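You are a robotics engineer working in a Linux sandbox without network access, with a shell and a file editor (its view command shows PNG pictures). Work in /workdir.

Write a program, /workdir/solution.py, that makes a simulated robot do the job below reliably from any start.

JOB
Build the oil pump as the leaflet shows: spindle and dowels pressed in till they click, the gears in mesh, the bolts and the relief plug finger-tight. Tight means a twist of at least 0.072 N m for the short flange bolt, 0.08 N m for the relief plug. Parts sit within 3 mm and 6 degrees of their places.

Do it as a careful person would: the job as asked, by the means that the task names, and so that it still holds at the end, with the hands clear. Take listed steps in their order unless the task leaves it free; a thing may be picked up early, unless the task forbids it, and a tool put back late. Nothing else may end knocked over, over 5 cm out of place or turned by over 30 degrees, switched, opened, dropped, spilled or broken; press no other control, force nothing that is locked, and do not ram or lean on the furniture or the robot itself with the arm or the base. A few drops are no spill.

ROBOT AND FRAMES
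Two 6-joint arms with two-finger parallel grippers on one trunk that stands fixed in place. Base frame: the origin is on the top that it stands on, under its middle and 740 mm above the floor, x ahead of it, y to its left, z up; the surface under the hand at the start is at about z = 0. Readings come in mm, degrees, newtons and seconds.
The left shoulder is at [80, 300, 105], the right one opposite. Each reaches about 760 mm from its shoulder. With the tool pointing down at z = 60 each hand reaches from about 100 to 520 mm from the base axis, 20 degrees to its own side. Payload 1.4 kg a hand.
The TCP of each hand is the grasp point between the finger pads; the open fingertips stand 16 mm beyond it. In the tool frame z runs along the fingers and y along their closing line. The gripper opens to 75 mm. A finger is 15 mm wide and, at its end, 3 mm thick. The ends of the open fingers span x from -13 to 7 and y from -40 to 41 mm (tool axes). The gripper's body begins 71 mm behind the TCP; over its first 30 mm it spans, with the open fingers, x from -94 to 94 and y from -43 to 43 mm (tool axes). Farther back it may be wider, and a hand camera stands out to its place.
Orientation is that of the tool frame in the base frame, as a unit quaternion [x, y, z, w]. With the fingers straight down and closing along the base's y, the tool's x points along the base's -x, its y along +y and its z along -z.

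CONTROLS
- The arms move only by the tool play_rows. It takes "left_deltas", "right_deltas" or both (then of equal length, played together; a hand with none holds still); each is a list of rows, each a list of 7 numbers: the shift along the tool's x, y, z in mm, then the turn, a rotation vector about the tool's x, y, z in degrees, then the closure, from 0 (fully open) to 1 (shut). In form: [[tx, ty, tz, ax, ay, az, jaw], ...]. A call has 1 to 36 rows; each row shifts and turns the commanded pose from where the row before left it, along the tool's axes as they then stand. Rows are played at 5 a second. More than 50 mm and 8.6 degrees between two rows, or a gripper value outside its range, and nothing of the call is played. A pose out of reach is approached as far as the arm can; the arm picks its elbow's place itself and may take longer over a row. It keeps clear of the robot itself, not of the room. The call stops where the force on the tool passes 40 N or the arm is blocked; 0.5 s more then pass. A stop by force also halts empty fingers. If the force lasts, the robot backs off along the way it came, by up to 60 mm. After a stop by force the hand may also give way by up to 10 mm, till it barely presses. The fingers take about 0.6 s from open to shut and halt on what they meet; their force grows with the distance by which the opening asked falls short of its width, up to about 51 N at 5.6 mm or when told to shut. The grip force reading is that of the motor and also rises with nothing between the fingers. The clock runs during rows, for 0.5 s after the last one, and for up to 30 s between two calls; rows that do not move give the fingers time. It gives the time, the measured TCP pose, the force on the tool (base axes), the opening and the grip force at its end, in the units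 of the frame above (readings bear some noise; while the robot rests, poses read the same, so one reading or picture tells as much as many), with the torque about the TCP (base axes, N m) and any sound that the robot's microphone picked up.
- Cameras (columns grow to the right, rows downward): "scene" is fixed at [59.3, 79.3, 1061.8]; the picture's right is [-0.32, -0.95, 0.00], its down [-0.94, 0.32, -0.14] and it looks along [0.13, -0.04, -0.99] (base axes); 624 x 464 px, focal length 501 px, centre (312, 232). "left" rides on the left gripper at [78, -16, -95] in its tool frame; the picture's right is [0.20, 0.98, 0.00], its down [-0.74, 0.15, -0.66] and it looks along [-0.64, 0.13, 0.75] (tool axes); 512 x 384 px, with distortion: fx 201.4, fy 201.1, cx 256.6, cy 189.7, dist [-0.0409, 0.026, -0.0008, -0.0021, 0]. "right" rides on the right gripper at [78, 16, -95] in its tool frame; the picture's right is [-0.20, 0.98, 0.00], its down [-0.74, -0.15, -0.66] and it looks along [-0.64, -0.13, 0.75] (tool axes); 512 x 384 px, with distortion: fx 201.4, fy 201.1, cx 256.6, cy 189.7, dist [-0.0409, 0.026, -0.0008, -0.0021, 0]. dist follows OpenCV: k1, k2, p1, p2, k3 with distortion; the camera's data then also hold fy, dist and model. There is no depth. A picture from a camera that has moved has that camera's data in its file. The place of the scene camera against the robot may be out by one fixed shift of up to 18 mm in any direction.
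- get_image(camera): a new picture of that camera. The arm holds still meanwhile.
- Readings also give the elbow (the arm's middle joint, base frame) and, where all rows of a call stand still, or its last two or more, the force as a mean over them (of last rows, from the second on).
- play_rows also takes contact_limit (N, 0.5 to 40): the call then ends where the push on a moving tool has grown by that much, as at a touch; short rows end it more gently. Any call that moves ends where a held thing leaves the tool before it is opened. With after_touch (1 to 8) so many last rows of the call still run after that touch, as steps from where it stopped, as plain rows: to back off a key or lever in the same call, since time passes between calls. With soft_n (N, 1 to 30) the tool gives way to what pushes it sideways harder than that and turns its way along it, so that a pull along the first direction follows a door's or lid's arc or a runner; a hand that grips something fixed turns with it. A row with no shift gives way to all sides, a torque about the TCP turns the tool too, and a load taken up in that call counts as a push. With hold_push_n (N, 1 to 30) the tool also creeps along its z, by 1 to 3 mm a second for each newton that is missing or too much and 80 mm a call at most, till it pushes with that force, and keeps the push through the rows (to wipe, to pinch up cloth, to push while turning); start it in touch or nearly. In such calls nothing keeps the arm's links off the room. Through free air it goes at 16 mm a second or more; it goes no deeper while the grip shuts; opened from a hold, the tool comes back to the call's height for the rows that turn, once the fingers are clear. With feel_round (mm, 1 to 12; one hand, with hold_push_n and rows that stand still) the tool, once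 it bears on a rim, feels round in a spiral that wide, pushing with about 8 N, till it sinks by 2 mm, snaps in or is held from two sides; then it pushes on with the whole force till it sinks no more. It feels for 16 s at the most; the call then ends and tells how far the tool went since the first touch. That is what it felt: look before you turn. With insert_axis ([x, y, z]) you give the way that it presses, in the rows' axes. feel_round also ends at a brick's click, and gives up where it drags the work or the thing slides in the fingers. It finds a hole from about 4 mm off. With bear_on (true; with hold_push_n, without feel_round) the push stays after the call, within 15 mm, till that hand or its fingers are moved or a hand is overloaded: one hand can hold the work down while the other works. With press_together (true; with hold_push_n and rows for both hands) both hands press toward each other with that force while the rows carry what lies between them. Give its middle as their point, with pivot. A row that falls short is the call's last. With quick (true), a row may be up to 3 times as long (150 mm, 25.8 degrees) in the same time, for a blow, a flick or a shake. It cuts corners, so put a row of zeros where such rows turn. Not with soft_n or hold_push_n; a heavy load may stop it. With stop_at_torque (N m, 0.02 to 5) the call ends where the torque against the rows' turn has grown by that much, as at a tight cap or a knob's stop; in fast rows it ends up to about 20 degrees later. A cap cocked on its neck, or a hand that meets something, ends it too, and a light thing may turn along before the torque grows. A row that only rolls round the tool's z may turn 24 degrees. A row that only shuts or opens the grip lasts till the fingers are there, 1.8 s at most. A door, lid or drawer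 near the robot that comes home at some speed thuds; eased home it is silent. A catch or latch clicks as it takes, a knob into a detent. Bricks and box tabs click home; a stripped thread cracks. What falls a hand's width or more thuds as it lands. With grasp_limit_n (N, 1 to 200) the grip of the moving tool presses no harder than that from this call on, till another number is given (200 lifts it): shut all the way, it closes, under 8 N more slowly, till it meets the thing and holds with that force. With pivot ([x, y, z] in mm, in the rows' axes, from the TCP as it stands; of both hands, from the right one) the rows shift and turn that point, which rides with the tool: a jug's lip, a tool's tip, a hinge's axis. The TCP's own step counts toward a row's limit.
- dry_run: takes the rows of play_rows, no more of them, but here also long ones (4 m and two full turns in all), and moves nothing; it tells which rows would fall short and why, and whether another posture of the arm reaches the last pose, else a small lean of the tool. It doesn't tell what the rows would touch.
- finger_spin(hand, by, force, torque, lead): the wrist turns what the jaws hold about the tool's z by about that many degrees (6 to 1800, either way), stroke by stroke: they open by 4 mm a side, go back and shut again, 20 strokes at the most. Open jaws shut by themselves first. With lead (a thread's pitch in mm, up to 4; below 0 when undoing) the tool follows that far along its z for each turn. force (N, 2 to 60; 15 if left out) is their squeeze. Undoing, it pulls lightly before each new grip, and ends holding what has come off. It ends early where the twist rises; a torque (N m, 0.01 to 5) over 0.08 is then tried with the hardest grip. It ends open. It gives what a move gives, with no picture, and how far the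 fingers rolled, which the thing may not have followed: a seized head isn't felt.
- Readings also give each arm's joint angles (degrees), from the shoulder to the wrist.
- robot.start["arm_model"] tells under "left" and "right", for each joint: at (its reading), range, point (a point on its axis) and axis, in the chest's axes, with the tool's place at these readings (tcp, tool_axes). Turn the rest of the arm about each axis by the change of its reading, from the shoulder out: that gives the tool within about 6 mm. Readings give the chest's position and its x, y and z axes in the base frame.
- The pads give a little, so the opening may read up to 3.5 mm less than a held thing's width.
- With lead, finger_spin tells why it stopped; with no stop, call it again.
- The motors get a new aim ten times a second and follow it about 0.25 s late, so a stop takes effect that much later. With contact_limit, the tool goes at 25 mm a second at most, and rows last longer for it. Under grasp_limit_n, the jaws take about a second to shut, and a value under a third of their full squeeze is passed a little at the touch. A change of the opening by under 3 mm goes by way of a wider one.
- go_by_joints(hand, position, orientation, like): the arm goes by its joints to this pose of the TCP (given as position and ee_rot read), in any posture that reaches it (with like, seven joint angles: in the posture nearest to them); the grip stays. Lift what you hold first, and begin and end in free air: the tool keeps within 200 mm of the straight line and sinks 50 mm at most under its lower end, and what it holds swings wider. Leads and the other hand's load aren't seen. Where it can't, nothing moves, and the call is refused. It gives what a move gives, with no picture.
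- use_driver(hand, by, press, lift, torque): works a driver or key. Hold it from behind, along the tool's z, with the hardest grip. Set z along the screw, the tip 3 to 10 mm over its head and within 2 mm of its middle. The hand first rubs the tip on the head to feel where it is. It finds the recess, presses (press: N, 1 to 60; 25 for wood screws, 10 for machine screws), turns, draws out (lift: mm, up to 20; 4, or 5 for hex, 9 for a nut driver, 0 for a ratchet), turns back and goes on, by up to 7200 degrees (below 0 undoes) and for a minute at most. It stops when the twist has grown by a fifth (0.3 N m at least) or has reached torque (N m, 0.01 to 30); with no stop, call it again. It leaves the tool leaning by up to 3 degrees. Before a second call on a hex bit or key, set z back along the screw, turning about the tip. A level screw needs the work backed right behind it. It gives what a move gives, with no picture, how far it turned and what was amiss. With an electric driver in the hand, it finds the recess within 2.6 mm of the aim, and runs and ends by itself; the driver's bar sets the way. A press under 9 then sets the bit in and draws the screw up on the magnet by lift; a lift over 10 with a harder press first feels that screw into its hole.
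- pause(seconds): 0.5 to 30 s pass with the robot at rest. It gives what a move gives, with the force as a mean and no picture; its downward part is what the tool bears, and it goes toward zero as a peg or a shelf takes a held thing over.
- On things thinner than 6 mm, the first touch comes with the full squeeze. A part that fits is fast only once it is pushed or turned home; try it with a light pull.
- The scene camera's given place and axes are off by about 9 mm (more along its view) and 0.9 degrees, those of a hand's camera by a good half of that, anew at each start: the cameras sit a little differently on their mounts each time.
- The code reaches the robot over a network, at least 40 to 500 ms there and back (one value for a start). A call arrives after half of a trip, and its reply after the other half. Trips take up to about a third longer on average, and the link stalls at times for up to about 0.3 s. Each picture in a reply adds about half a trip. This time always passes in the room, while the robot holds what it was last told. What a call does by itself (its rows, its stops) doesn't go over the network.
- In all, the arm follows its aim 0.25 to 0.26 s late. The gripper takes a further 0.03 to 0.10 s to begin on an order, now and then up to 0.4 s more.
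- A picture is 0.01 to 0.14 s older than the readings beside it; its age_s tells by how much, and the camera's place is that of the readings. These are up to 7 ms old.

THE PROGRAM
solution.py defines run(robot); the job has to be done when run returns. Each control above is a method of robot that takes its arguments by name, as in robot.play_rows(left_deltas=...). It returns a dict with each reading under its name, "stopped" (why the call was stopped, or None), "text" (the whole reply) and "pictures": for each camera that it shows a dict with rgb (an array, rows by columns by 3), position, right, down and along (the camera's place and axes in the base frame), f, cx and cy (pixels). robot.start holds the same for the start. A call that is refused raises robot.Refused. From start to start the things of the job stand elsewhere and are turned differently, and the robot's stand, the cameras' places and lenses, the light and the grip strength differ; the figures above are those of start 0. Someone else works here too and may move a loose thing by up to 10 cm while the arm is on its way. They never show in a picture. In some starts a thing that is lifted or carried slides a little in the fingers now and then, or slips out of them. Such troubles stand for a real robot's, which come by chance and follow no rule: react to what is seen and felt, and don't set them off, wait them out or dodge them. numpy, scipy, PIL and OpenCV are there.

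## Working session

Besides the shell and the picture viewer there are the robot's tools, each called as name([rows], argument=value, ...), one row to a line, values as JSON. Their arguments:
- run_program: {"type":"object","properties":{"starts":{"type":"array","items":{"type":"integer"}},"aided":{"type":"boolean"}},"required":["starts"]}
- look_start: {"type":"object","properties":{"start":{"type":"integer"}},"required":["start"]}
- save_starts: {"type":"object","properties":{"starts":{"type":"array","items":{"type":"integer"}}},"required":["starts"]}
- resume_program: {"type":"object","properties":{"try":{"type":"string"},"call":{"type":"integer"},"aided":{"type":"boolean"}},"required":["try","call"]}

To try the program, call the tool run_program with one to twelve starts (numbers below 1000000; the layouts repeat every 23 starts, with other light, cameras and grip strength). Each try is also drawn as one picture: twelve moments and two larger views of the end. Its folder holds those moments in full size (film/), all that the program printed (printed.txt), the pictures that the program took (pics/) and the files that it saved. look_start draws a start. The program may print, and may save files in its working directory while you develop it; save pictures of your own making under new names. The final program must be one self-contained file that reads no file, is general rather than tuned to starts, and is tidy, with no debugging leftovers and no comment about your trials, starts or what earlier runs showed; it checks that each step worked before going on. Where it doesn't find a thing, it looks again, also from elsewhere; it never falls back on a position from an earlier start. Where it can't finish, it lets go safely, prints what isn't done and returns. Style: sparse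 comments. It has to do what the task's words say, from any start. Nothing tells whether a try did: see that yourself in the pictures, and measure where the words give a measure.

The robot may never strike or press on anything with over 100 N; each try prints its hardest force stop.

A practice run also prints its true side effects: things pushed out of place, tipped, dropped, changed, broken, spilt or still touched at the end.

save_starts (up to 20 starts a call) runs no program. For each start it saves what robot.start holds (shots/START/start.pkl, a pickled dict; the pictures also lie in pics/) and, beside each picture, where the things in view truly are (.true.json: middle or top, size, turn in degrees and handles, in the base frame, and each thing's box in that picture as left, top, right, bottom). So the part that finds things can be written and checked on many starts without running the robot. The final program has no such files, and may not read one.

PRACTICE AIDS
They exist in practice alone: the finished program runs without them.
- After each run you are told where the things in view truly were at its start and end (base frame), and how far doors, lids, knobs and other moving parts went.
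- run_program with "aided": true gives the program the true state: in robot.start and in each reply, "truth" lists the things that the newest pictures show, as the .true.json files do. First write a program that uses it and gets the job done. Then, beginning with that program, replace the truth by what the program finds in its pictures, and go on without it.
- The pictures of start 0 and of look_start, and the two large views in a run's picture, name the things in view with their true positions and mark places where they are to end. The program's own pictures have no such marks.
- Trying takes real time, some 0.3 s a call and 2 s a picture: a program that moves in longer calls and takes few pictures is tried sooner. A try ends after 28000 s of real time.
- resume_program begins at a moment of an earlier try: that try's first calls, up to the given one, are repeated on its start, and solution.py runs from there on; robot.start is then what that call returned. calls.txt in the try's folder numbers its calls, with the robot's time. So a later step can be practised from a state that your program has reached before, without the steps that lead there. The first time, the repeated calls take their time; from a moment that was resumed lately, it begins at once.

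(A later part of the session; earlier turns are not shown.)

```bash
cd /workdir; cat src/a_kin.py src/b_room.py src/c_view.py
```

```text
import collections
import contextlib
import copy
import functools
import itertools
import math

import cv2
import numpy as np
from scipy import ndimage, optimize
from scipy.spatial.transform import Rotation

DEG = math.pi / 180
UP = np.array([0.0, 0.0, 1.0])
FLIP = np.diag([-1.0, 1.0, -1.0])
HALF_TURN = np.diag([-1.0, -1.0, 1.0, 1.0])
SIDES = ("left", "right")


# ---------------------------------------------------------------- geometry

def rot(vector):
    return cv2.Rodrigues(np.array(vector, float))[0]


def rot_z(angle):
    c, s = math.cos(angle), math.sin(angle)
    return np.array([[c, -s, 0.0], [s, c, 0.0], [0.0, 0.0, 1.0]])


def rot_log(matrix):
    return Rotation.from_matrix(matrix).as_rotvec()


def frame(position=(0, 0, 0), rotation=None):
    out = np.eye(4)
    out[:3, 3] = position
    if rotation is not None:
        out[:3, :3] = rotation
    return out


def inverse(pose):
    return frame(-pose[:3, :3].T @ pose[:3, 3], pose[:3, :3].T)


def apply(pose, points):
    return np.asarray(points, float) @ pose[:3, :3].T + pose[:3, 3]


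def shifted(pose, by):
    return frame(pose[:3, 3] + by, pose[:3, :3])


def twist(six):
    return frame(six[:3], rot(six[3:6]))


def unit(vector):
    return vector / (np.linalg.norm(vector, axis=-1, keepdims=True) + 1e-12)


def length(vector):
    return np.linalg.norm(vector, axis=-1)


def wrap(angle, period=2 * math.pi):
    return (angle + period / 2) % period - period / 2


def heading(pose):
    return math.atan2(pose[1, 0], pose[0, 0])


def hand_down(position, yaw, lean=0.0):
    """Tool pose whose camera looks towards yaw; lean swings the fingers that way."""
    return frame(position, rot_z(yaw) @ rot([0, -lean, 0]) @ FLIP)


# -------------------------------------------------------------- kinematics

BASES = {"left": np.array([60.0, 300.0, 0.0]), "right": np.array([60.0, -300.0, 0.0])}
LINKS = np.array([[0, 0, 105], [20, 0, 0], [0, 0, 264], [-60, 0, 245], [0, 0, 74], [0, 0, 0.0]])
JOINT_AXES = np.array([[0, 0, 1], [0, 1, 0], [0, 1, 0], [0, 1, 0], [-1, 0, 0], [0, 0, -1.0]])
WRIST_TO_TCP = np.array([44.0, 0.0, 166.3])
TIP = np.array([-2.0, 0.0, 16.0])
JOINT_LOW = np.array([-148, -88, 27, -88, -88, -118]) * DEG
JOINT_HIGH = np.array([148, 118, 175, 88, 88, 118]) * DEG


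def joints_from_reading(side, angles):
    sign = 1 if side == "left" else -1
    a = np.array(angles, float)
    return np.array([-sign * a[0], a[1], a[3], a[4], sign * (a[5] - 90), sign * a[6]]) * DEG


def link_frames(side, joints):
    """Frames of the six links and of the tool, for one posture or a stack of them."""
    joints = np.asarray(joints, float)
    pose = np.broadcast_to(frame(BASES[side]), joints.shape[:-1] + (4, 4))
    frames = []
    for k, axis in enumerate(JOINT_AXES):
        main = int(np.argmax(abs(axis)))
        i, j = (main + 1) % 3, (main + 2) % 3
        angle = joints[..., k] * axis[main]
        step = np.broadcast_to(frame(LINKS[k]), pose.shape).copy()
        step[..., i, i] = step[..., j, j] = np.cos(angle)
        step[..., j, i] = np.sin(angle)
        step[..., i, j] = -np.sin(angle)
        pose = pose @ step
        frames.append(pose)
    return np.stack(frames + [pose @ frame(WRIST_TO_TCP)], axis=-3)


def forward(side, joints):
    return link_frames(side, joints)[..., 6, :, :]


def solve_joints(side, pose):
    """The elbow-up posture for a tool pose, or None beyond the arm's length."""
    wrist = apply(pose, -WRIST_TO_TCP) - BASES[side]
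    yaw = math.atan2(wrist[1], wrist[0])
    r = rot_z(-yaw) @ pose[:3, :3] @ FLIP
    pitch = math.atan2(r[0, 2], r[2, 2])
    roll = -math.asin(max(-1.0, min(1.0, r[1, 2])))
    spin = math.atan2(r[1, 0], r[1, 1])
    out = math.hypot(wrist[0], wrist[1]) + 74 * math.sin(pitch) - 20
    up = wrist[2] + 74 * math.cos(pitch) - 105
    upper, fore = 264.0, math.hypot(60, 245)
    cosine = (out * out + up * up - upper * upper - fore * fore) / (2 * upper * fore)
    if abs(cosine) >= 1:
        return None
    bend = math.acos(cosine)
    shoulder = math.atan2(out, up) - math.atan2(fore * math.sin(bend), upper + fore * cosine)
    elbow = bend + math.atan2(60, 245)
    return np.array([yaw, shoulder, elbow, math.pi + pitch - shoulder - elbow, roll, spin])


def joint_margin(joints):
    return float(min(((joints - JOINT_LOW) / [1, 1, 2, 1, 1, 1]).min(), (JOINT_HIGH - joints).min()))


# ---------------------------------------------------- obstacles and routes

def arm_spheres(side, opening, load=()):
    """Rows of link number, centre in that link's frame and radius."""
    half, off = opening / 2, (-16 if side == "left" else 16)
    rows = [(0, 0, 0, -75, 48), (0, 10, 0, -5, 48)]
    rows += [(1, 0, 0, z, 36) for z in (55, 105, 155, 205)] + [(1, 0, 0, 264, 52), (2, -55, 0, 55, 48)]
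    rows += [(2, -60, 0, z, 34) for z in (110, 155, 200)] + [(3, 0, 0, 0, 42), (3, -62, 0, 68, 38)]
    rows += [(6, -44, 0, -166, 36), (6, -44, 0, -125, 36), (6, -44, 0, -95, 40)]
    rows += [(6, 86, off, -103, 19), (6, 55, off, -108, 12), (6, 25, off / 2, -112, 12)]
    for s in (-1, 1):
        rows += [(6, -62, s * 30, -82, 25), (6, -20, s * 30, -80, 22), (6, -55, s * (half + 32), -66, 20),
                 (6, -28, s * (half + 20), -52, 20), (6, -4, s * (half + 13), -54, 14)]
        for z, back, radius in ((14, -9, 2), (6, -15, 2.5), (-4, -22, 3.5), (-16, -32, 5), (-32, -46, 9)):
            rows += [(6, x, s * (half + radius - 0.5), z, radius) for x in np.linspace(back + radius, 6.5 - radius, 3)]
    return np.array(rows + [(6, *sphere) for sphere in load], float)


def sphere_centres(side, joints, spheres):
    frames = link_frames(side, joints)[..., spheres[:, 0].astype(int), :, :]
    return np.einsum("...ij,...j->...i", frames[..., :3, :3], spheres[:, 1:4]) + frames[..., :3, 3]


def outside(a, b):
    """The distance from the overlap of two shapes at right angles, given those from each."""
    return np.hypot(np.maximum(a, 0), np.maximum(b, 0)) + np.minimum(np.maximum(a, b), 0)


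def slab_distance(points, slabs):
    """Each slab is the inverse of its middle's pose and its half sizes with the corners' radius."""
    poses, sizes = (np.array(column) for column in zip(*slabs))
    local = np.tensordot(points, poses[:, :3, :3], (-1, -1)) + poses[:, :3, 3]
    x, y, z = np.moveaxis(abs(local) - sizes[:, :3], -1, 0)
    return outside(outside(x + sizes[:, 3], y + sizes[:, 3]) - sizes[:, 3], z).min(-1)


def leaflet_distance(points, pose):
    """The pose is the middle of the leaflet's foot line, with y pointing behind it."""
    x, y, z = np.moveaxis(apply(inverse(pose), points), -1, 0)
    return outside(abs(x) - 215, np.maximum(0.42 * z - 0.907 * y - 4, z - 270))


class Room:
    """What one arm has to keep clear of."""

    def __init__(self, model, spheres, other, slabs, leaflet=None, walls=(), floor=0.0):
        self.model, self.spheres, self.other, self.slabs = model, spheres, other, slabs
        self.leaflet, self.walls, self.floor = leaflet, walls, floor

    def clearance(self, joints):
        points, radii = self.model.centres(joints, self.spheres), self.spheres[:, 4]
        trunk, hand, moving = self.spheres[:, 0] <= 1, self.spheres[:, 0] == 6, self.spheres[:, 0] >= 1
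        outer = points[..., moving, :]
        gaps = [outer[..., 2] - np.where(radii[moving] < 4, self.floor, max(self.floor, 0)), slab_distance(outer, self.slabs)]
        gaps += [offset - outer[..., :2] @ normal for normal, offset in self.walls]
        if self.leaflet is not None:
            gaps.append(leaflet_distance(outer, self.leaflet))
        gap = (np.min(gaps, 0) - radii[moving]).min(-1)
        for a, radius_a, b, radius_b in ((points[..., hand, :], radii[hand], points[..., trunk, :], radii[trunk]),
                                         (points, radii, self.other[0], self.other[1] + 10)):
            between = length(a[..., :, None, :] - b[..., None, :, :]) - radius_a[:, None] - radius_b
            gap = np.minimum(gap, between.min((-1, -2)))
        return gap

    def passable(self, a, b, margin):
        steps = np.linspace(a, b, 3 + int(abs(b - a).max() / (2.5 * DEG)))
        gaps = self.clearance(steps)
        away = np.minimum(gaps[0] + abs(steps - a).max(1) * 20, gaps[-1] + abs(steps - b).max(1) * 20)
        return bool((gaps >= np.minimum(margin, away - 2)).all())

    def route(self, start, goal, margin=15.0):
        """Postures from start to goal with clear straight joint moves between them, or None."""
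        if self.passable(start, goal, margin):
            return [start, goal]
        random = np.random.default_rng(0)
        spread = np.array([14, 16, 22, 22, 12, 35]) * DEG
        vias = start + (goal - start) * random.random((500, 1))
        vias += random.normal(size=(500, 6)) * spread * random.uniform(0.3, 1.5, (500, 1))
        vias = np.clip(vias, JOINT_LOW + 5 * DEG, JOINT_HIGH - 4 * DEG)
        vias = vias[(self.clearance(vias) > margin) & (vias[:, 2] > 30 * DEG)]
        vias = vias[np.argsort(length((vias - start) / spread) + length((vias - goal) / spread))][:120]
        first, last = [], []
        for via in vias:
            ends = self.passable(start, via, margin), self.passable(via, goal, margin)
            if all(ends):
                return [start, via, goal]
            first += [via] * ends[0]
            last += [via] * ends[1]
        for a, b in itertools.product(first[:12], last[:12]):
            if self.passable(a, b, margin):
                return [start, a, b, goal]
        return None


# ---------------------------------------------------------------- pictures

DARK, SOLID, BRASS, BRIGHT, ANY = range(5)  # what lies on the inner side of an edge


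def nominal_mount(side):
    position = np.array([78, -16, -94.6] if side == "left" else [78, 16, -95.5])
    along = unit(np.r_[unit(-position[:2]) * 0.6569, 0.7540])
    right = unit(np.cross(UP, -along))
    return frame(position, np.column_stack([right, np.cross(along, right), along]))


class View:
    """One picture with its lens, its read pose and the channels that tell parts from the mat."""

    def __init__(self, camera, picture, opening=0.0):
        self.camera, self.opening = camera, opening
        self.focal = np.array([picture["f"], picture.get("fy", picture["f"])])
        self.centre = np.array([picture["cx"], picture["cy"]]) - 0.5
        self.dist = np.array(picture.get("dist", np.zeros(5)), float)
        axes = np.column_stack([picture["right"], picture["down"], picture["along"]])
        self.pose = self.read_pose = frame(picture["position"], Rotation.from_matrix(axes).as_matrix())
        self.joints, self.arms, self.load = None, {}, None
        if camera in SIDES:
            self.joints = solve_joints(camera, self.read_pose @ inverse(nominal_mount(camera)))
        light = cv2.GaussianBlur((np.asarray(picture["rgb"], np.float32) / 100) ** 2.2, (0, 0), 0.6)
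        rgb = 100 * light ** (1 / 2.2)
        self.size = rgb.shape[1::-1]
        self.free, self.plain = np.ones((2, *rgb.shape[:2]), np.uint8)
        logs = np.log(rgb + 12)
        red, blue, grey = logs[..., 0] - logs[..., 1], logs[..., 2] - logs[..., 1], rgb.mean(2)
        r, b, g = red[::4, ::4], blue[::4, ::4], grey[::4, ::4]
        plain = (abs(b) < 0.3) & (g > 30)
        neutral = np.median(red[345:, 200:310]) if camera in SIDES else np.percentile(r[plain], 88)
        mat = plain & (r < neutral - 0.2)
        mat_red, mat_blue, self.mat_grey = neutral - 0.32, 0.0, 110.0
        if mat.sum() > 100:
            mat_red, mat_blue, self.mat_grey = (float(np.median(c[mat])) for c in (r, b, g))
        self.colour = np.dstack([light.mean(2), 1.5 * (light[..., 0] - light[..., 1]), 0.8 * (light[..., 2] - light[..., 1])])
        self.cues = np.dstack([np.log((self.mat_grey + 12) / (grey + 12)),
                               (red - mat_red) / (neutral - mat_red), mat_blue - blue]).astype(np.float32)

    def pixels(self, points):
        """Pixels of points given in the camera's frame."""
        depth = np.maximum(points[..., 2], 1.0)
        x, y = np.clip(points[..., 0] / depth, -3, 3), np.clip(points[..., 1] / depth, -3, 3)
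        k1, k2, p1, p2, k3 = self.dist
        r2 = x * x + y * y
        gain = 1 + r2 * (k1 + r2 * (k2 + r2 * k3))
        bent = [x * gain + 2 * p1 * x * y + p2 * (r2 + 2 * x * x), y * gain + p1 * (r2 + 2 * y * y) + 2 * p2 * x * y]
        return np.stack(bent, -1) * self.focal + self.centre

    def project(self, points):
        return self.pixels(apply(inverse(self.pose), points))

    def rays(self, pixels):
        """Directions in the camera's frame."""
        goal = np.asarray(pixels, float)
        ray = np.concatenate([(goal - self.centre) / self.focal, np.ones(goal.shape[:-1] + (1,))], -1)
        for _ in range(5):
            ray[..., :2] += (goal - self.pixels(ray)) / self.focal
        return unit(ray)

    def on_plane(self, pixels, height):
        rays, eye = self.rays(pixels) @ self.pose[:3, :3].T, self.pose[:3, 3]
        return eye + rays * (height - eye[2]) / np.minimum(rays[..., 2:], -1e-3)

    def sees(self, pixels, border=3):
        inside = ((pixels > border) & (pixels < np.subtract(self.size, border + 1))).all(-1)
        at = np.where(inside[..., None], np.rint(pixels), 0).astype(int)
        return inside & (self.free[at[..., 1], at[..., 0]] > 0)


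def sample(image, pixels):
    return cv2.remap(image, np.asarray(pixels, np.float32), None, cv2.INTER_LINEAR, borderMode=cv2.BORDER_REPLICATE)


def edge_contrast(inner, outer, kinds):
    """How well the cues on both sides of edges agree with the kinds of those edges; 1 is clear."""
    step = inner - outer
    table = np.array([[5, 0, 0], [0, 3, 0], [0, 0, 3], [-5, 0, 0], [0, 0, 0.0]])
    return np.where(kinds == ANY, length(step * [4, 2.5, 3]), (step * table[kinds]).sum(-1))


def find_edges(view, pixels, normals, kinds, reach):
    """Offsets along the normals to the best matching edges, and how far each can be trusted."""
    steps = np.arange(-reach - 2, reach + 2.01, 0.5)
    line = pixels[:, None] + steps[None, :, None] * normals[:, None]
    colour, cues = sample(view.colour, line), sample(view.cues, line)
    slope = length(colour[:, 5:-1] + colour[:, 4:-2] - colour[:, 2:-4] - colour[:, 1:-5])
    gain = 45 * (colour[:, 4:-4, 0] + 0.03) ** -0.55
    agree = np.clip(edge_contrast(cues[:, 1:-7], cues[:, 7:-1], kinds[:, None]), 0, 1)
    before, here, after = slope[:, :-2], slope[:, 1:-1], slope[:, 2:]
    steps = steps[4:-4]
    score = np.sqrt(gain * here) * agree * (here >= before) * (here > after) * np.exp(-0.6 * (steps / reach) ** 2)
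    at = np.arange(len(pixels)), score.argmax(1)
    bend = np.minimum(before[at] - 2 * here[at] + after[at], -1e-3)
    offset = steps[at[1]] + np.clip(0.25 * (before[at] - after[at]) / bend, -0.3, 0.3)
    trust = np.clip(gain[at] * here[at] / 25, 0, 1) * np.clip(2 * agree[at] - 0.6, 0, 1) * (score[at] > 0)
    return offset, trust


class Edges:
    """Points on the edges of a thing, with their outward normals and kinds."""

    def __init__(self, points, normals, kinds, tangents=None):
        self.points, self.normals = np.asarray(points, float), np.asarray(normals, float)
        self.kinds = np.broadcast_to(kinds, len(self.points))
        self.tangents = np.cross(UP, self.normals) if tangents is None else np.asarray(tangents, float)

    def __add__(self, other):
        return Edges(np.vstack([self.points, other.points]), np.vstack([self.normals, other.normals]),
                     np.r_[self.kinds, other.kinds], np.vstack([self.tangents, other.tangents]))

    def __getitem__(self, keep):
        return Edges(self.points[keep], self.normals[keep], self.kinds[keep], self.tangents[keep])

    def moved(self, pose):
        return Edges(apply(pose, self.points), self.normals @ pose[:3, :3].T, self.kinds, self.tangents @ pose[:3, :3].T)

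    def in_picture(self, view, pose):
        """Pixels and outward picture normals; the pose leads into the camera's frame."""
        nudges = 0.2 * np.stack([0 * self.points, self.tangents, self.normals])
        pixels, ahead, out = view.pixels(apply(pose, self.points + nudges))
        across = unit((ahead - pixels)[:, ::-1] * [1, -1])
        return pixels, across * np.where(((out - pixels) * across).sum(1) < 0, -1, 1)[:, None]


def ring(x, y, z, radius, kind, spacing=1.6):
    angles = np.linspace(0, 2 * math.pi, max(12, int(2 * math.pi * radius / spacing)), endpoint=False)
    normals = np.column_stack([np.cos(angles), np.sin(angles), 0 * angles])
    return Edges([x, y, z] + radius * normals, normals, kind)


def rounded_rim(half_x, half_y, z, corner, kind, spacing=3.0):
    points, normals = [], []
    for k in range(4):
        turn = rot_z(k * math.pi / 2)
        a, b = (half_x, half_y) if k % 2 == 0 else (half_y, half_x)
        for y in np.linspace(corner - b, b - corner, int(2 * (b - corner) / spacing)):
            points.append(turn @ [a, y, z])
            normals.append(turn[:, 0])
        for angle in np.array([22.5, 45, 67.5]) * DEG:
            normals.append(turn @ [math.cos(angle), math.sin(angle), 0])
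            points.append(turn @ [a - corner, b - corner, z] + corner * normals[-1])
    return Edges(points, normals, kind)


def fit_edges(looks, spread, reaches=(5, 3, 2, 1.5), start=None):
    """Moves a thing so that its edges meet those in the pictures.

    Each look is a view, the thing's expected pose in that camera's frame and its edges.
    Gives the move, its information matrix and the share of the edges that was found."""
    move = np.zeros(6) if start is None else np.array(start, float)
    prior = np.linalg.inv(spread) if np.ndim(spread) == 2 else np.diag(1 / np.square(spread))
    information, found = np.zeros((6, 6)), 0.0
    for reach in reaches:
        slopes, offsets, trusts = [], [], []
        for view, pose, edges in looks:
            pose = pose @ twist(move)
            pixels, normals = edges.in_picture(view, pose)
            seen = view.sees(pixels)
            if not seen.any():
                continue
            offset, trust = find_edges(view, pixels[seen], normals[seen], edges.kinds[seen], reach)
            points = edges.points[seen]
            nudged = view.pixels(apply(pose, points + 0.1 * np.eye(3)[:, None]))
            slope = ((nudged - pixels[seen]) * normals[seen]).sum(-1).T / 0.1
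            slopes.append(np.hstack([slope, np.cross(points, slope)]))
            offsets.append(offset)
            trusts.append(trust)
        if sum(map(len, offsets)) < 10:
            return move, np.zeros((6, 6)), 0.0
        slope, offset, trust = np.vstack(slopes), np.concatenate(offsets), np.concatenate(trusts)
        step = np.zeros(6)
        for scale in (reach, 0.6 * reach, 0.35 * reach, 0.3 * reach):
            weight = trust / (1 + ((offset - slope @ step) / scale) ** 2) ** 1.5
            information = slope.T @ (slope * weight[:, None])
            step = np.linalg.solve(information + prior, slope.T @ (weight * offset) - prior @ move)
        total = twist(move) @ twist(step)
        move = np.r_[total[:3, 3], rot_log(total[:3, :3])]
        found = float(np.mean((trust > 0.2) & (abs(offset - slope @ step) < 0.7)))
    return move, information, found


def best_shift(view, pixels, normals, kinds, span, stride=1.5):
    """The shift of projected edges in the picture at which they fit best, and its score."""
    steps = np.arange(-span, span + 0.1, stride)
    shifts = np.stack(np.meshgrid(steps, steps), -1).reshape(-1, 1, 2)
    pick = slice(None, None, 1 + len(pixels) // 160)
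    at, out = pixels[pick] + shifts, 1.5 * normals[pick]
    agree = np.clip(edge_contrast(sample(view.cues, at - out), sample(view.cues, at + out), kinds[pick]), -0.5, 1)
    score = np.where(view.sees(at), agree, 0.2).mean(1)
    best = np.argmax(score - 0.05 * (length(shifts[:, 0]) / span) ** 2)
    return shifts[best, 0], float(score[best])


def move_for_shift(view, pose, points, shift, spread):
    """The most likely move of a thing that shifts its picture by so many pixels."""
    points = points[::1 + len(points) // 20]
    base = view.pixels(apply(pose, points))
    slope = np.column_stack([(view.pixels(apply(pose @ twist(e), points)) - base).ravel() for e in 1e-3 * np.eye(6)]) / 1e-3
    prior = np.linalg.inv(spread) if np.ndim(spread) == 2 else np.diag(1 / np.square(spread))
    weight = 1 / (len(points) * (0.5 + 0.08 * length(shift)) ** 2)
    return np.linalg.solve(weight * slope.T @ slope + prior, weight * slope.T @ np.tile(shift, len(points)))


def ground_grid(low, high, cell):
    x, y = np.meshgrid(np.arange(low[0], high[0], cell), np.arange(low[1], high[1], cell), indexing="ij")
    return np.stack([x, y, 0 * x], -1)


def search(view, edges, low, high, cell=2.0, yaws=np.arange(0, 360, 4) * DEG):
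    """The pose on the bench, between two corners, at which edges fit a picture best, and its score."""
    edges = edges[::1 + len(edges.points) // 110]
    rim = int(length(edges.points[:, :2]).max() / cell) + 1
    grid = ground_grid(np.subtract(low, rim * cell), np.add(high, rim * cell), cell)
    rows, columns = np.subtract(grid.shape[:2], 2 * rim)

    @functools.cache
    def level(height):
        pixels = view.project(grid + height * UP).astype(np.float32)
        return pixels, np.gradient(pixels, axis=(0, 1)), view.sees(pixels)

    @functools.cache
    def agreement(height, kind, eighth):
        pixels, (per_x, per_y), seen = level(height)
        out = 1.25 * (math.cos(eighth * math.pi / 4) * per_x + math.sin(eighth * math.pi / 4) * per_y)
        contrast = edge_contrast(sample(view.cues, pixels - out), sample(view.cues, pixels + out), kind)
        return np.where(seen, np.clip(contrast, -0.5, 1), 0.15).astype(np.float32)

    best = (None, -1.0)
    for yaw in yaws:
        turned = edges.moved(frame(rotation=rot_z(yaw)))
        eighths = np.rint(np.arctan2(turned.normals[:, 1], turned.normals[:, 0]) * 4 / math.pi) % 8
        cells = np.rint(turned.points[:, :2] / cell).astype(int) + rim
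        total = np.zeros((rows, columns), np.float32)
        for (i, j), height, kind, eighth in zip(cells, 3 * np.rint(turned.points[:, 2] / 3), edges.kinds, eighths):
            total += agreement(height, kind, eighth)[i:i + rows, j:j + columns]
        i, j = np.unravel_index(total.argmax(), total.shape)
        if total[i, j] / len(cells) > best[1]:
            best = frame(grid[i + rim, j + rim], rot_z(yaw)), total[i, j] / len(cells)
    return best
```

```bash
cd /workdir; cat src/d_shapes.py src/e_calib.py src/f_arm.py
```

```text
# ----------------------------------------------------------------- fingers

# Outlines of the left hand's fingers as its camera sees them, y counted from the pad's face.
FINGER_OUTLINES = np.array([
    [[5.8, -25.2, -61.2], [5.9, -25.15, -53.7], [5.7, -7.55, -11.7], [5.65, -2.6, 15.9],
     [4.0, 0.0, 17.35], [-12.2, 0.1, 10.0], [-46.4, -1.9, -31.1]],
    [[4.1, 25.0, -64.2], [5.4, 23.45, -48.6], [5.9, 7.55, -11.7], [5.85, 2.65, 15.45],
     [4.5, 0.35, 16.05], [-7.5, 0.05, 14.55], [-52.6, 2.3, -37.0]]])


def finger_corners(side, opening):
    corners = FINGER_OUTLINES + np.array([-0.5, 0.5])[:, None, None] * [0, opening, 0]
    return corners * [1, 1 if side == "left" else -1, 1]


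def finger_edges(side, opening, kind=ANY):
    points, normals, tangents = [], [], []
    eye = nominal_mount(side)[:3, 3]
    for corners, inner_from in zip(finger_corners(side, opening), (45, 9)):
        counts = (5, 16, 12, 3) + ((7, 14) if opening >= inner_from else ())
        for a, b, count in zip(corners, corners[1:], counts):
            points += [a + (b - a) * (k + 0.75) / (count + 0.5) for k in range(count)]
            tangents += [unit(b - a)] * count
            normals += [unit(np.cross(a - eye, b - a)) * np.sign(corners[0, 1])] * count
    return Edges(points, normals, kind, tangents)


def paint(mask, pixels, value, grow=0):
    hull = cv2.convexHull(np.rint(np.clip(pixels, -2000, 2000) * 8).astype(np.int32))
    cv2.fillConvexPoly(mask, hull, value, shift=3)
    if grow:
        cv2.polylines(mask, [hull], True, value, 2 * grow, shift=3)


def box_corners(low, high):
    return np.array(list(itertools.product(*zip(low, high))), float)


def hide_gripper(view, mount, grow=3):
    half = max(view.opening / 2 + 27, 45)
    hulls = [box_corners((-95, -half, -64), (6, half, -54)), box_corners((-95, -85, -150), (-20, 85, -60))]
    for corners in finger_corners(view.camera, view.opening):
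        pad = np.array([[6, corners[4, 1], -12], [6, corners[4, 1], -60]])
        hulls += [np.vstack([corners[2:], pad]), np.vstack([corners[:3], corners[6:], pad])]
    for hull in hulls:
        paint(view.free, view.pixels(apply(inverse(mount), hull)), 0, grow)


def carried(pose):
    """Matrix that turns a small move in a pose's own frame into one in its parent's frame."""
    out = np.zeros((6, 6))
    out[:3, :3] = out[3:, 3:] = pose[:3, :3]
    out[:3, 3:] = np.cross(pose[:3, 3], pose[:3, :3].T).T
    return out


def camera_spread(camera_pose, shift, turn):
    """The doubt about a camera's pose, as a covariance of moves in the frame it is given in."""
    gain = carried(camera_pose) * np.r_[[shift] * 3, [turn] * 3]
    return gain @ gain.T


def find_mount(views):
    """The true place of a hand camera on its gripper, from the fingers' outlines."""
    side = views[0].camera
    pose, spread = inverse(nominal_mount(side)), camera_spread(nominal_mount(side), 5.0, 0.4 * DEG)
    looks, fits = [(view, pose, finger_edges(side, view.opening)) for view in views], []
    for view in views:
        view.free = np.ones_like(view.free)
    for view, depth in itertools.product(views[:3], (-7, 0, 7)):
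        edges = finger_edges(side, view.opening, DARK)
        back = np.r_[depth * pose[2, :3], 0, 0, 0]
        shift, _ = best_shift(view, *edges.in_picture(view, pose @ twist(back)), edges.kinds, 21)
        start = back + move_for_shift(view, pose @ twist(back), edges.points, shift, spread)
        fits.append(fit_edges(looks[:4], spread, (5, 3, 2), start))
    move, _, _ = fit_edges(looks, spread, (2, 1.5, 1.5), max(fits, key=lambda fit: fit[2])[0])
    return inverse(pose @ twist(move))


# -------------------------------------------------------- self-calibration

LINK_MASSES = np.array([0, 1.4, 1.0, 0.45, 0.4, 0.75])
LINK_CENTRES = np.array([[0, 0, 0], [0, 0, 130], [-55, 0, 120], [-55, 0, 55], [0, 0, 0], [0, 0, 70.0]])

# Usual value and spread of each error of an arm: joint zeros, sag, play and two harmonics
# (degrees), then the shift and turn of the base and of the camera.
ERROR_MEAN, ERROR_SPREAD = np.array([
    [[0, 0, 0, -0.5, 0, 0], [0.8, 0.8, 1.0, 2.5, 2.0, 2.0]],
    [[0, 0.04, 0.05, 0.28, 0.25, 0], [0, 0.03, 0.06, 0.15, 0.3, 0]],
    [[0, 0, 0, 0.2, 0.15, 0], [0, 0, 0, 0.07, 0.12, 0]],
    [[0, 0, 0, 0, 0, 0], [0.3, 0.2, 0.2, 0.25, 0.25, 0.12]],
    [[0, 0, 0, 0, 0, 0], [0.3, 0.2, 0.2, 0.25, 0.3, 0.1]],
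    [[0, 0, 0, 0, -0.7 * DEG, 0], [12, 8, 6, 0.5 * DEG, 0.5 * DEG, 0]],
    [[0, 0, 0, 0, 0, 0], [0.3, 0.3, 0.4, 0.12 * DEG, 0.1 * DEG, 0.15 * DEG]],
]).transpose(1, 0, 2).reshape(2, -1)


def joint_screws(frames):
    """For each joint, the move in the base frame that one radian of it gives."""
    axes = np.einsum("kij,kj->ki", frames[:6, :3, :3], JOINT_AXES)
    return np.hstack([np.cross(frames[:6, :3, 3], axes), axes]).T


def joint_error_terms(side, joints):
    frames = link_frames(side, joints)
    centres = np.einsum("kij,kj->ki", frames[:6, :3, :3], LINK_CENTRES) + frames[:6, :3, 3]
    weights = -9.81e-3 * LINK_MASSES[:, None] * UP
    loads = np.cumsum(np.hstack([weights, np.cross(centres, weights)])[::-1], 0)[::-1]
    torque = (loads * joint_screws(frames).T).sum(1)
    terms = np.ones(6), torque, np.tanh(torque / 0.1), np.sin(joints), np.cos(joints)
    return np.hstack([np.diag(term) for term in terms]) * DEG


class ArmModel:
    """Where an arm truly is, given what its motors read."""

    def __init__(self, side):
        self.side, self.errors, self.mount = side, ERROR_MEAN.copy(), nominal_mount(side)

    def base(self):
        return frame(BASES[self.side]) @ twist(self.errors[30:36]) @ frame(-BASES[self.side])

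    def true_joints(self, joints, terms=None):
        return joints + (joint_error_terms(self.side, joints) if terms is None else terms) @ self.errors[:30]

    def tool(self, posture):
        return self.base() @ forward(self.side, posture)

    def centres(self, posture, spheres):
        return apply(self.base(), sphere_centres(self.side, posture, spheres))

    def camera(self, joints, terms=None):
        """The camera's pose, and how each error moves it."""
        terms = joint_error_terms(self.side, joints) if terms is None else terms
        frames = self.base() @ link_frames(self.side, self.true_joints(joints, terms))
        pose = frames[6] @ self.mount @ twist(self.errors[36:])
        return pose, np.hstack([joint_screws(frames) @ terms, carried(frame(BASES[self.side])), carried(pose)])

    def posture(self, pose, give=0.0, margin=0.0):
        """True joints for a tool pose, or None; to reach it, the tool may lean outwards by give degrees."""
        pose = inverse(self.base()) @ pose
        tip = apply(pose, TIP)
        axis = unit(np.cross(tip - BASES[self.side], UP))
        for tilt in (0, 0.5, 1, 1.5, 2, 2.5, 3, 4, 6, 9, 12, 16, 20, 25, 30):
            if tilt <= give:
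                posture = solve_joints(self.side, frame(tip, rot(tilt * DEG * axis)) @ frame(-tip) @ pose)
                if posture is not None and joint_margin(posture - self.errors[:6] * DEG) > margin * DEG:
                    return posture
        return None

    def readings(self, posture):
        joints = posture - self.errors[:6] * DEG
        for _ in range(2):
            joints = joints + posture - self.true_joints(joints)
        return joints


class Sighting:
    """A thing's pose as a hand camera saw it; the spot is shared until the thing is moved."""

    def __init__(self, view, spot, pose, information):
        self.side, self.joints, self.spot, self.pose = view.camera, view.joints, spot, pose
        self.terms = joint_error_terms(view.camera, view.joints)
        wobble = camera_spread(inverse(pose), 0.3, 0.08 * DEG)
        self.information = np.linalg.solve(np.eye(6) + information @ wobble, information)


class Spot:
    def __init__(self, pose):
        self.pose = pose


def adjust(models, sightings, rounds):
    """Finds the arms' errors and the things' places on the bench that explain all sightings."""
    spots = list({id(s.spot): s.spot for s in sightings}.values())
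    n, planar = len(ERROR_MEAN), [0, 1, 5]
    first = {id(spot): 2 * n + 3 * k for k, spot in enumerate(spots)}
    misfits = []
    for tolerance in rounds:
        matrix = np.diag(np.r_[np.ones(2 * n), np.tile([1e-4, 1e-4, 1.0], len(spots))])
        pull = np.zeros(len(matrix))
        pull[:2 * n] = np.concatenate([(ERROR_MEAN - models[side].errors) / (ERROR_SPREAD + 1e-12) for side in SIDES])
        misfits = []
        for s in sightings:
            camera, gains = models[s.side].camera(s.joints, s.terms)
            off = inverse(camera @ s.pose) @ s.spot.pose
            miss = np.r_[off[:3, 3], rot_log(off[:3, :3])]
            slide = carried(frame(rotation=s.spot.pose[:3, :3].T))[:, planar]
            slope = np.hstack([carried(inverse(s.spot.pose)) @ gains * ERROR_SPREAD, -slide])
            misfits.append(float(miss @ s.information @ miss))
            weighted = slope.T @ s.information / (1 + misfits[-1] / tolerance ** 2)
            at = np.r_[np.arange(n) + n * SIDES.index(s.side), np.arange(3) + first[id(s.spot)]]
            matrix[np.ix_(at, at)] += weighted @ slope
            pull[at] += weighted @ miss
        step = np.linalg.solve(matrix, pull)
        for k, side in enumerate(SIDES):
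            models[side].errors = models[side].errors + step[k * n:(k + 1) * n] * ERROR_SPREAD
        for spot, (x, y, turn) in zip(spots, step[2 * n:].reshape(-1, 3)):
            spot.pose = frame(spot.pose[:3, 3] + [x, y, 0], rot_z(turn) @ spot.pose[:3, :3])
    return np.array(misfits)


# -------------------------------------------------------------------- arms

class Trouble(Exception):
    """Something didn't go as meant."""


Load = collections.namedtuple("Load", "kind hold")  # hold: the part's pose in the tool's frame

DITHER = np.outer([0.6, -0.5, 0.4, -0.3, 0.2, -0.1, 0, 0], [1, 1, -1, 1, 1, 1]) * DEG
STIFFNESS = np.array([80, 83, 59, 11, 11, 11]) * 1e3


def between(a, b, step, turn=8.0):
    """Poses on the straight way from a to b, without a."""
    shift, swing = b[:3, 3] - a[:3, 3], rot_log(b[:3, :3] @ a[:3, :3].T)
    count = max(1, math.ceil(length(shift) / step), math.ceil(length(swing) / (turn * DEG)))
    return [frame(a[:3, 3] + s * shift, rot(s * swing) @ a[:3, :3]) for s in np.arange(1, count + 1) / count]


class Arm:
    """Moves one arm. Poses are true ones; commands are poses as the motors read them."""

    def __init__(self, rig, side):
        self.rig, self.side, self.model = rig, side, ArmModel(side)
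        self.command, self.opening, self.load = self.read_pose(), 75.0, None

    def reading(self, name):
        return np.asarray(self.rig.readings[f"{self.side}_{name}"], float)

    def width(self):
        return float(self.reading("gripper_width"))

    def read_pose(self):
        return frame(self.reading("position"), Rotation.from_quat(self.reading("ee_rot")).as_matrix())

    def joints(self, command=None):
        joints = solve_joints(self.side, self.read_pose() if command is None else command)
        return joints_from_reading(self.side, self.reading("joint angles")) if joints is None else joints

    def posture(self, command=None):
        return self.model.true_joints(self.joints(command))

    def pose(self, command=None):
        return self.model.tool(self.posture(command))

    def aim(self, pose, force=0.0):
        """The command for a pose; with a force, the one that presses down so hard there."""
        posture = self.model.posture(shifted(pose, -force * UP), 30)
        if posture is None:
            raise Trouble(f"a pose is out of the {self.side} arm's reach")
        frames, push = link_frames(self.side, posture), -force / 2 * UP
        bend = joint_screws(frames).T @ np.r_[push, np.cross(apply(frames[6], TIP), push)] / STIFFNESS
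        return forward(self.side, np.clip(self.model.readings(posture) + bend, JOINT_LOW - DEG, JOINT_HIGH + DEG))

    def play(self, rows, **options):
        """Each row is a command, or an opening for the fingers. Tells whether no torque stop came."""
        deltas = []
        for row in rows:
            if np.ndim(row) == 0:
                row, self.opening = self.command, float(row)
            for command in between(self.command, row, 48, 25 if options.get("quick") else 8.5):
                step, self.command = inverse(self.command) @ command, command
                deltas.append([*map(float, np.r_[step[:3, 3], rot_log(step[:3, :3]) / DEG]), 1 - self.opening / 75])
        for k in range(0, len(deltas), 36):
            reply = self.rig.call("play_rows", **{f"{self.side}_deltas": deltas[k:k + 36]}, **options)
            stopped, short = reply["stopped"] or "", "out of reach" in reply["text"]
            lost = self.load is not None and ("left the tool" in stopped or self.width() < 3)
            if stopped or short or (lost and k + 36 < len(deltas)):
                self.command = self.read_pose()
            if lost:
                self.rig.bench.lose(self.load.kind, self.pose()[:3, 3])
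                self.load = None
                raise Trouble("it slipped from the fingers")
            if stopped and "torque grew" not in stopped:
                raise Trouble(stopped)
            if stopped or short:
                return not stopped
        return True

    def way_to(self, pose, step):
        return [self.aim(stop) for stop in between(self.pose(self.command), pose, step)]

    def line(self, pose, step=14.0, still=1):
        commands = self.way_to(pose, step)
        self.play(commands + commands[-1:] * still)

    def follow(self, postures):
        stops, commands = [self.joints(self.command)] + [self.model.readings(posture) for posture in postures], []
        for a, b in zip(stops, stops[1:]):
            for count in itertools.count(1):
                poses = forward(self.side, np.linspace(a, b, count + 1))
                cosines = (np.einsum("kij,kij->k", poses[1:, :3, :3], poses[:-1, :3, :3]) - 1) / 2
                if length(np.diff(poses[:, :3, 3], axis=0)).max() < 42 and cosines.min() > math.cos(8.4 * DEG):
                    break
            commands += list(poses[1:])
        self.play(commands + commands[-1:] * 2)

    def anchor(self, share):
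        """Takes a share of the arm's miss for a standing error, which later moves then make up for."""
        joints = self.joints(self.command)
        self.command = forward(self.side, joints + share * (self.joints() - joints))

    def settle(self, pose, tolerance=0.5):
        """Goes to a pose and shakes off the joints' friction there."""
        for _ in range(5):
            commands = self.way_to(pose, 14)
            self.play(commands + list(forward(self.side, self.joints(commands[-1]) + DITHER)))
            miss = apply(self.pose(), TIP) - apply(pose, TIP)
            if length(miss[:2]) < tolerance and abs(miss[2]) < tolerance + 0.6:
                return
            self.anchor(1 if length(miss) > 2.5 else 0.6)
        if length(miss) > tolerance + 2.5:
            raise Trouble(f"the {self.side} hand doesn't get to its place")

    def let_go(self, opening):
        self.play([self.read_pose()] * 2)
        self.load = None
        self.play([opening])
```

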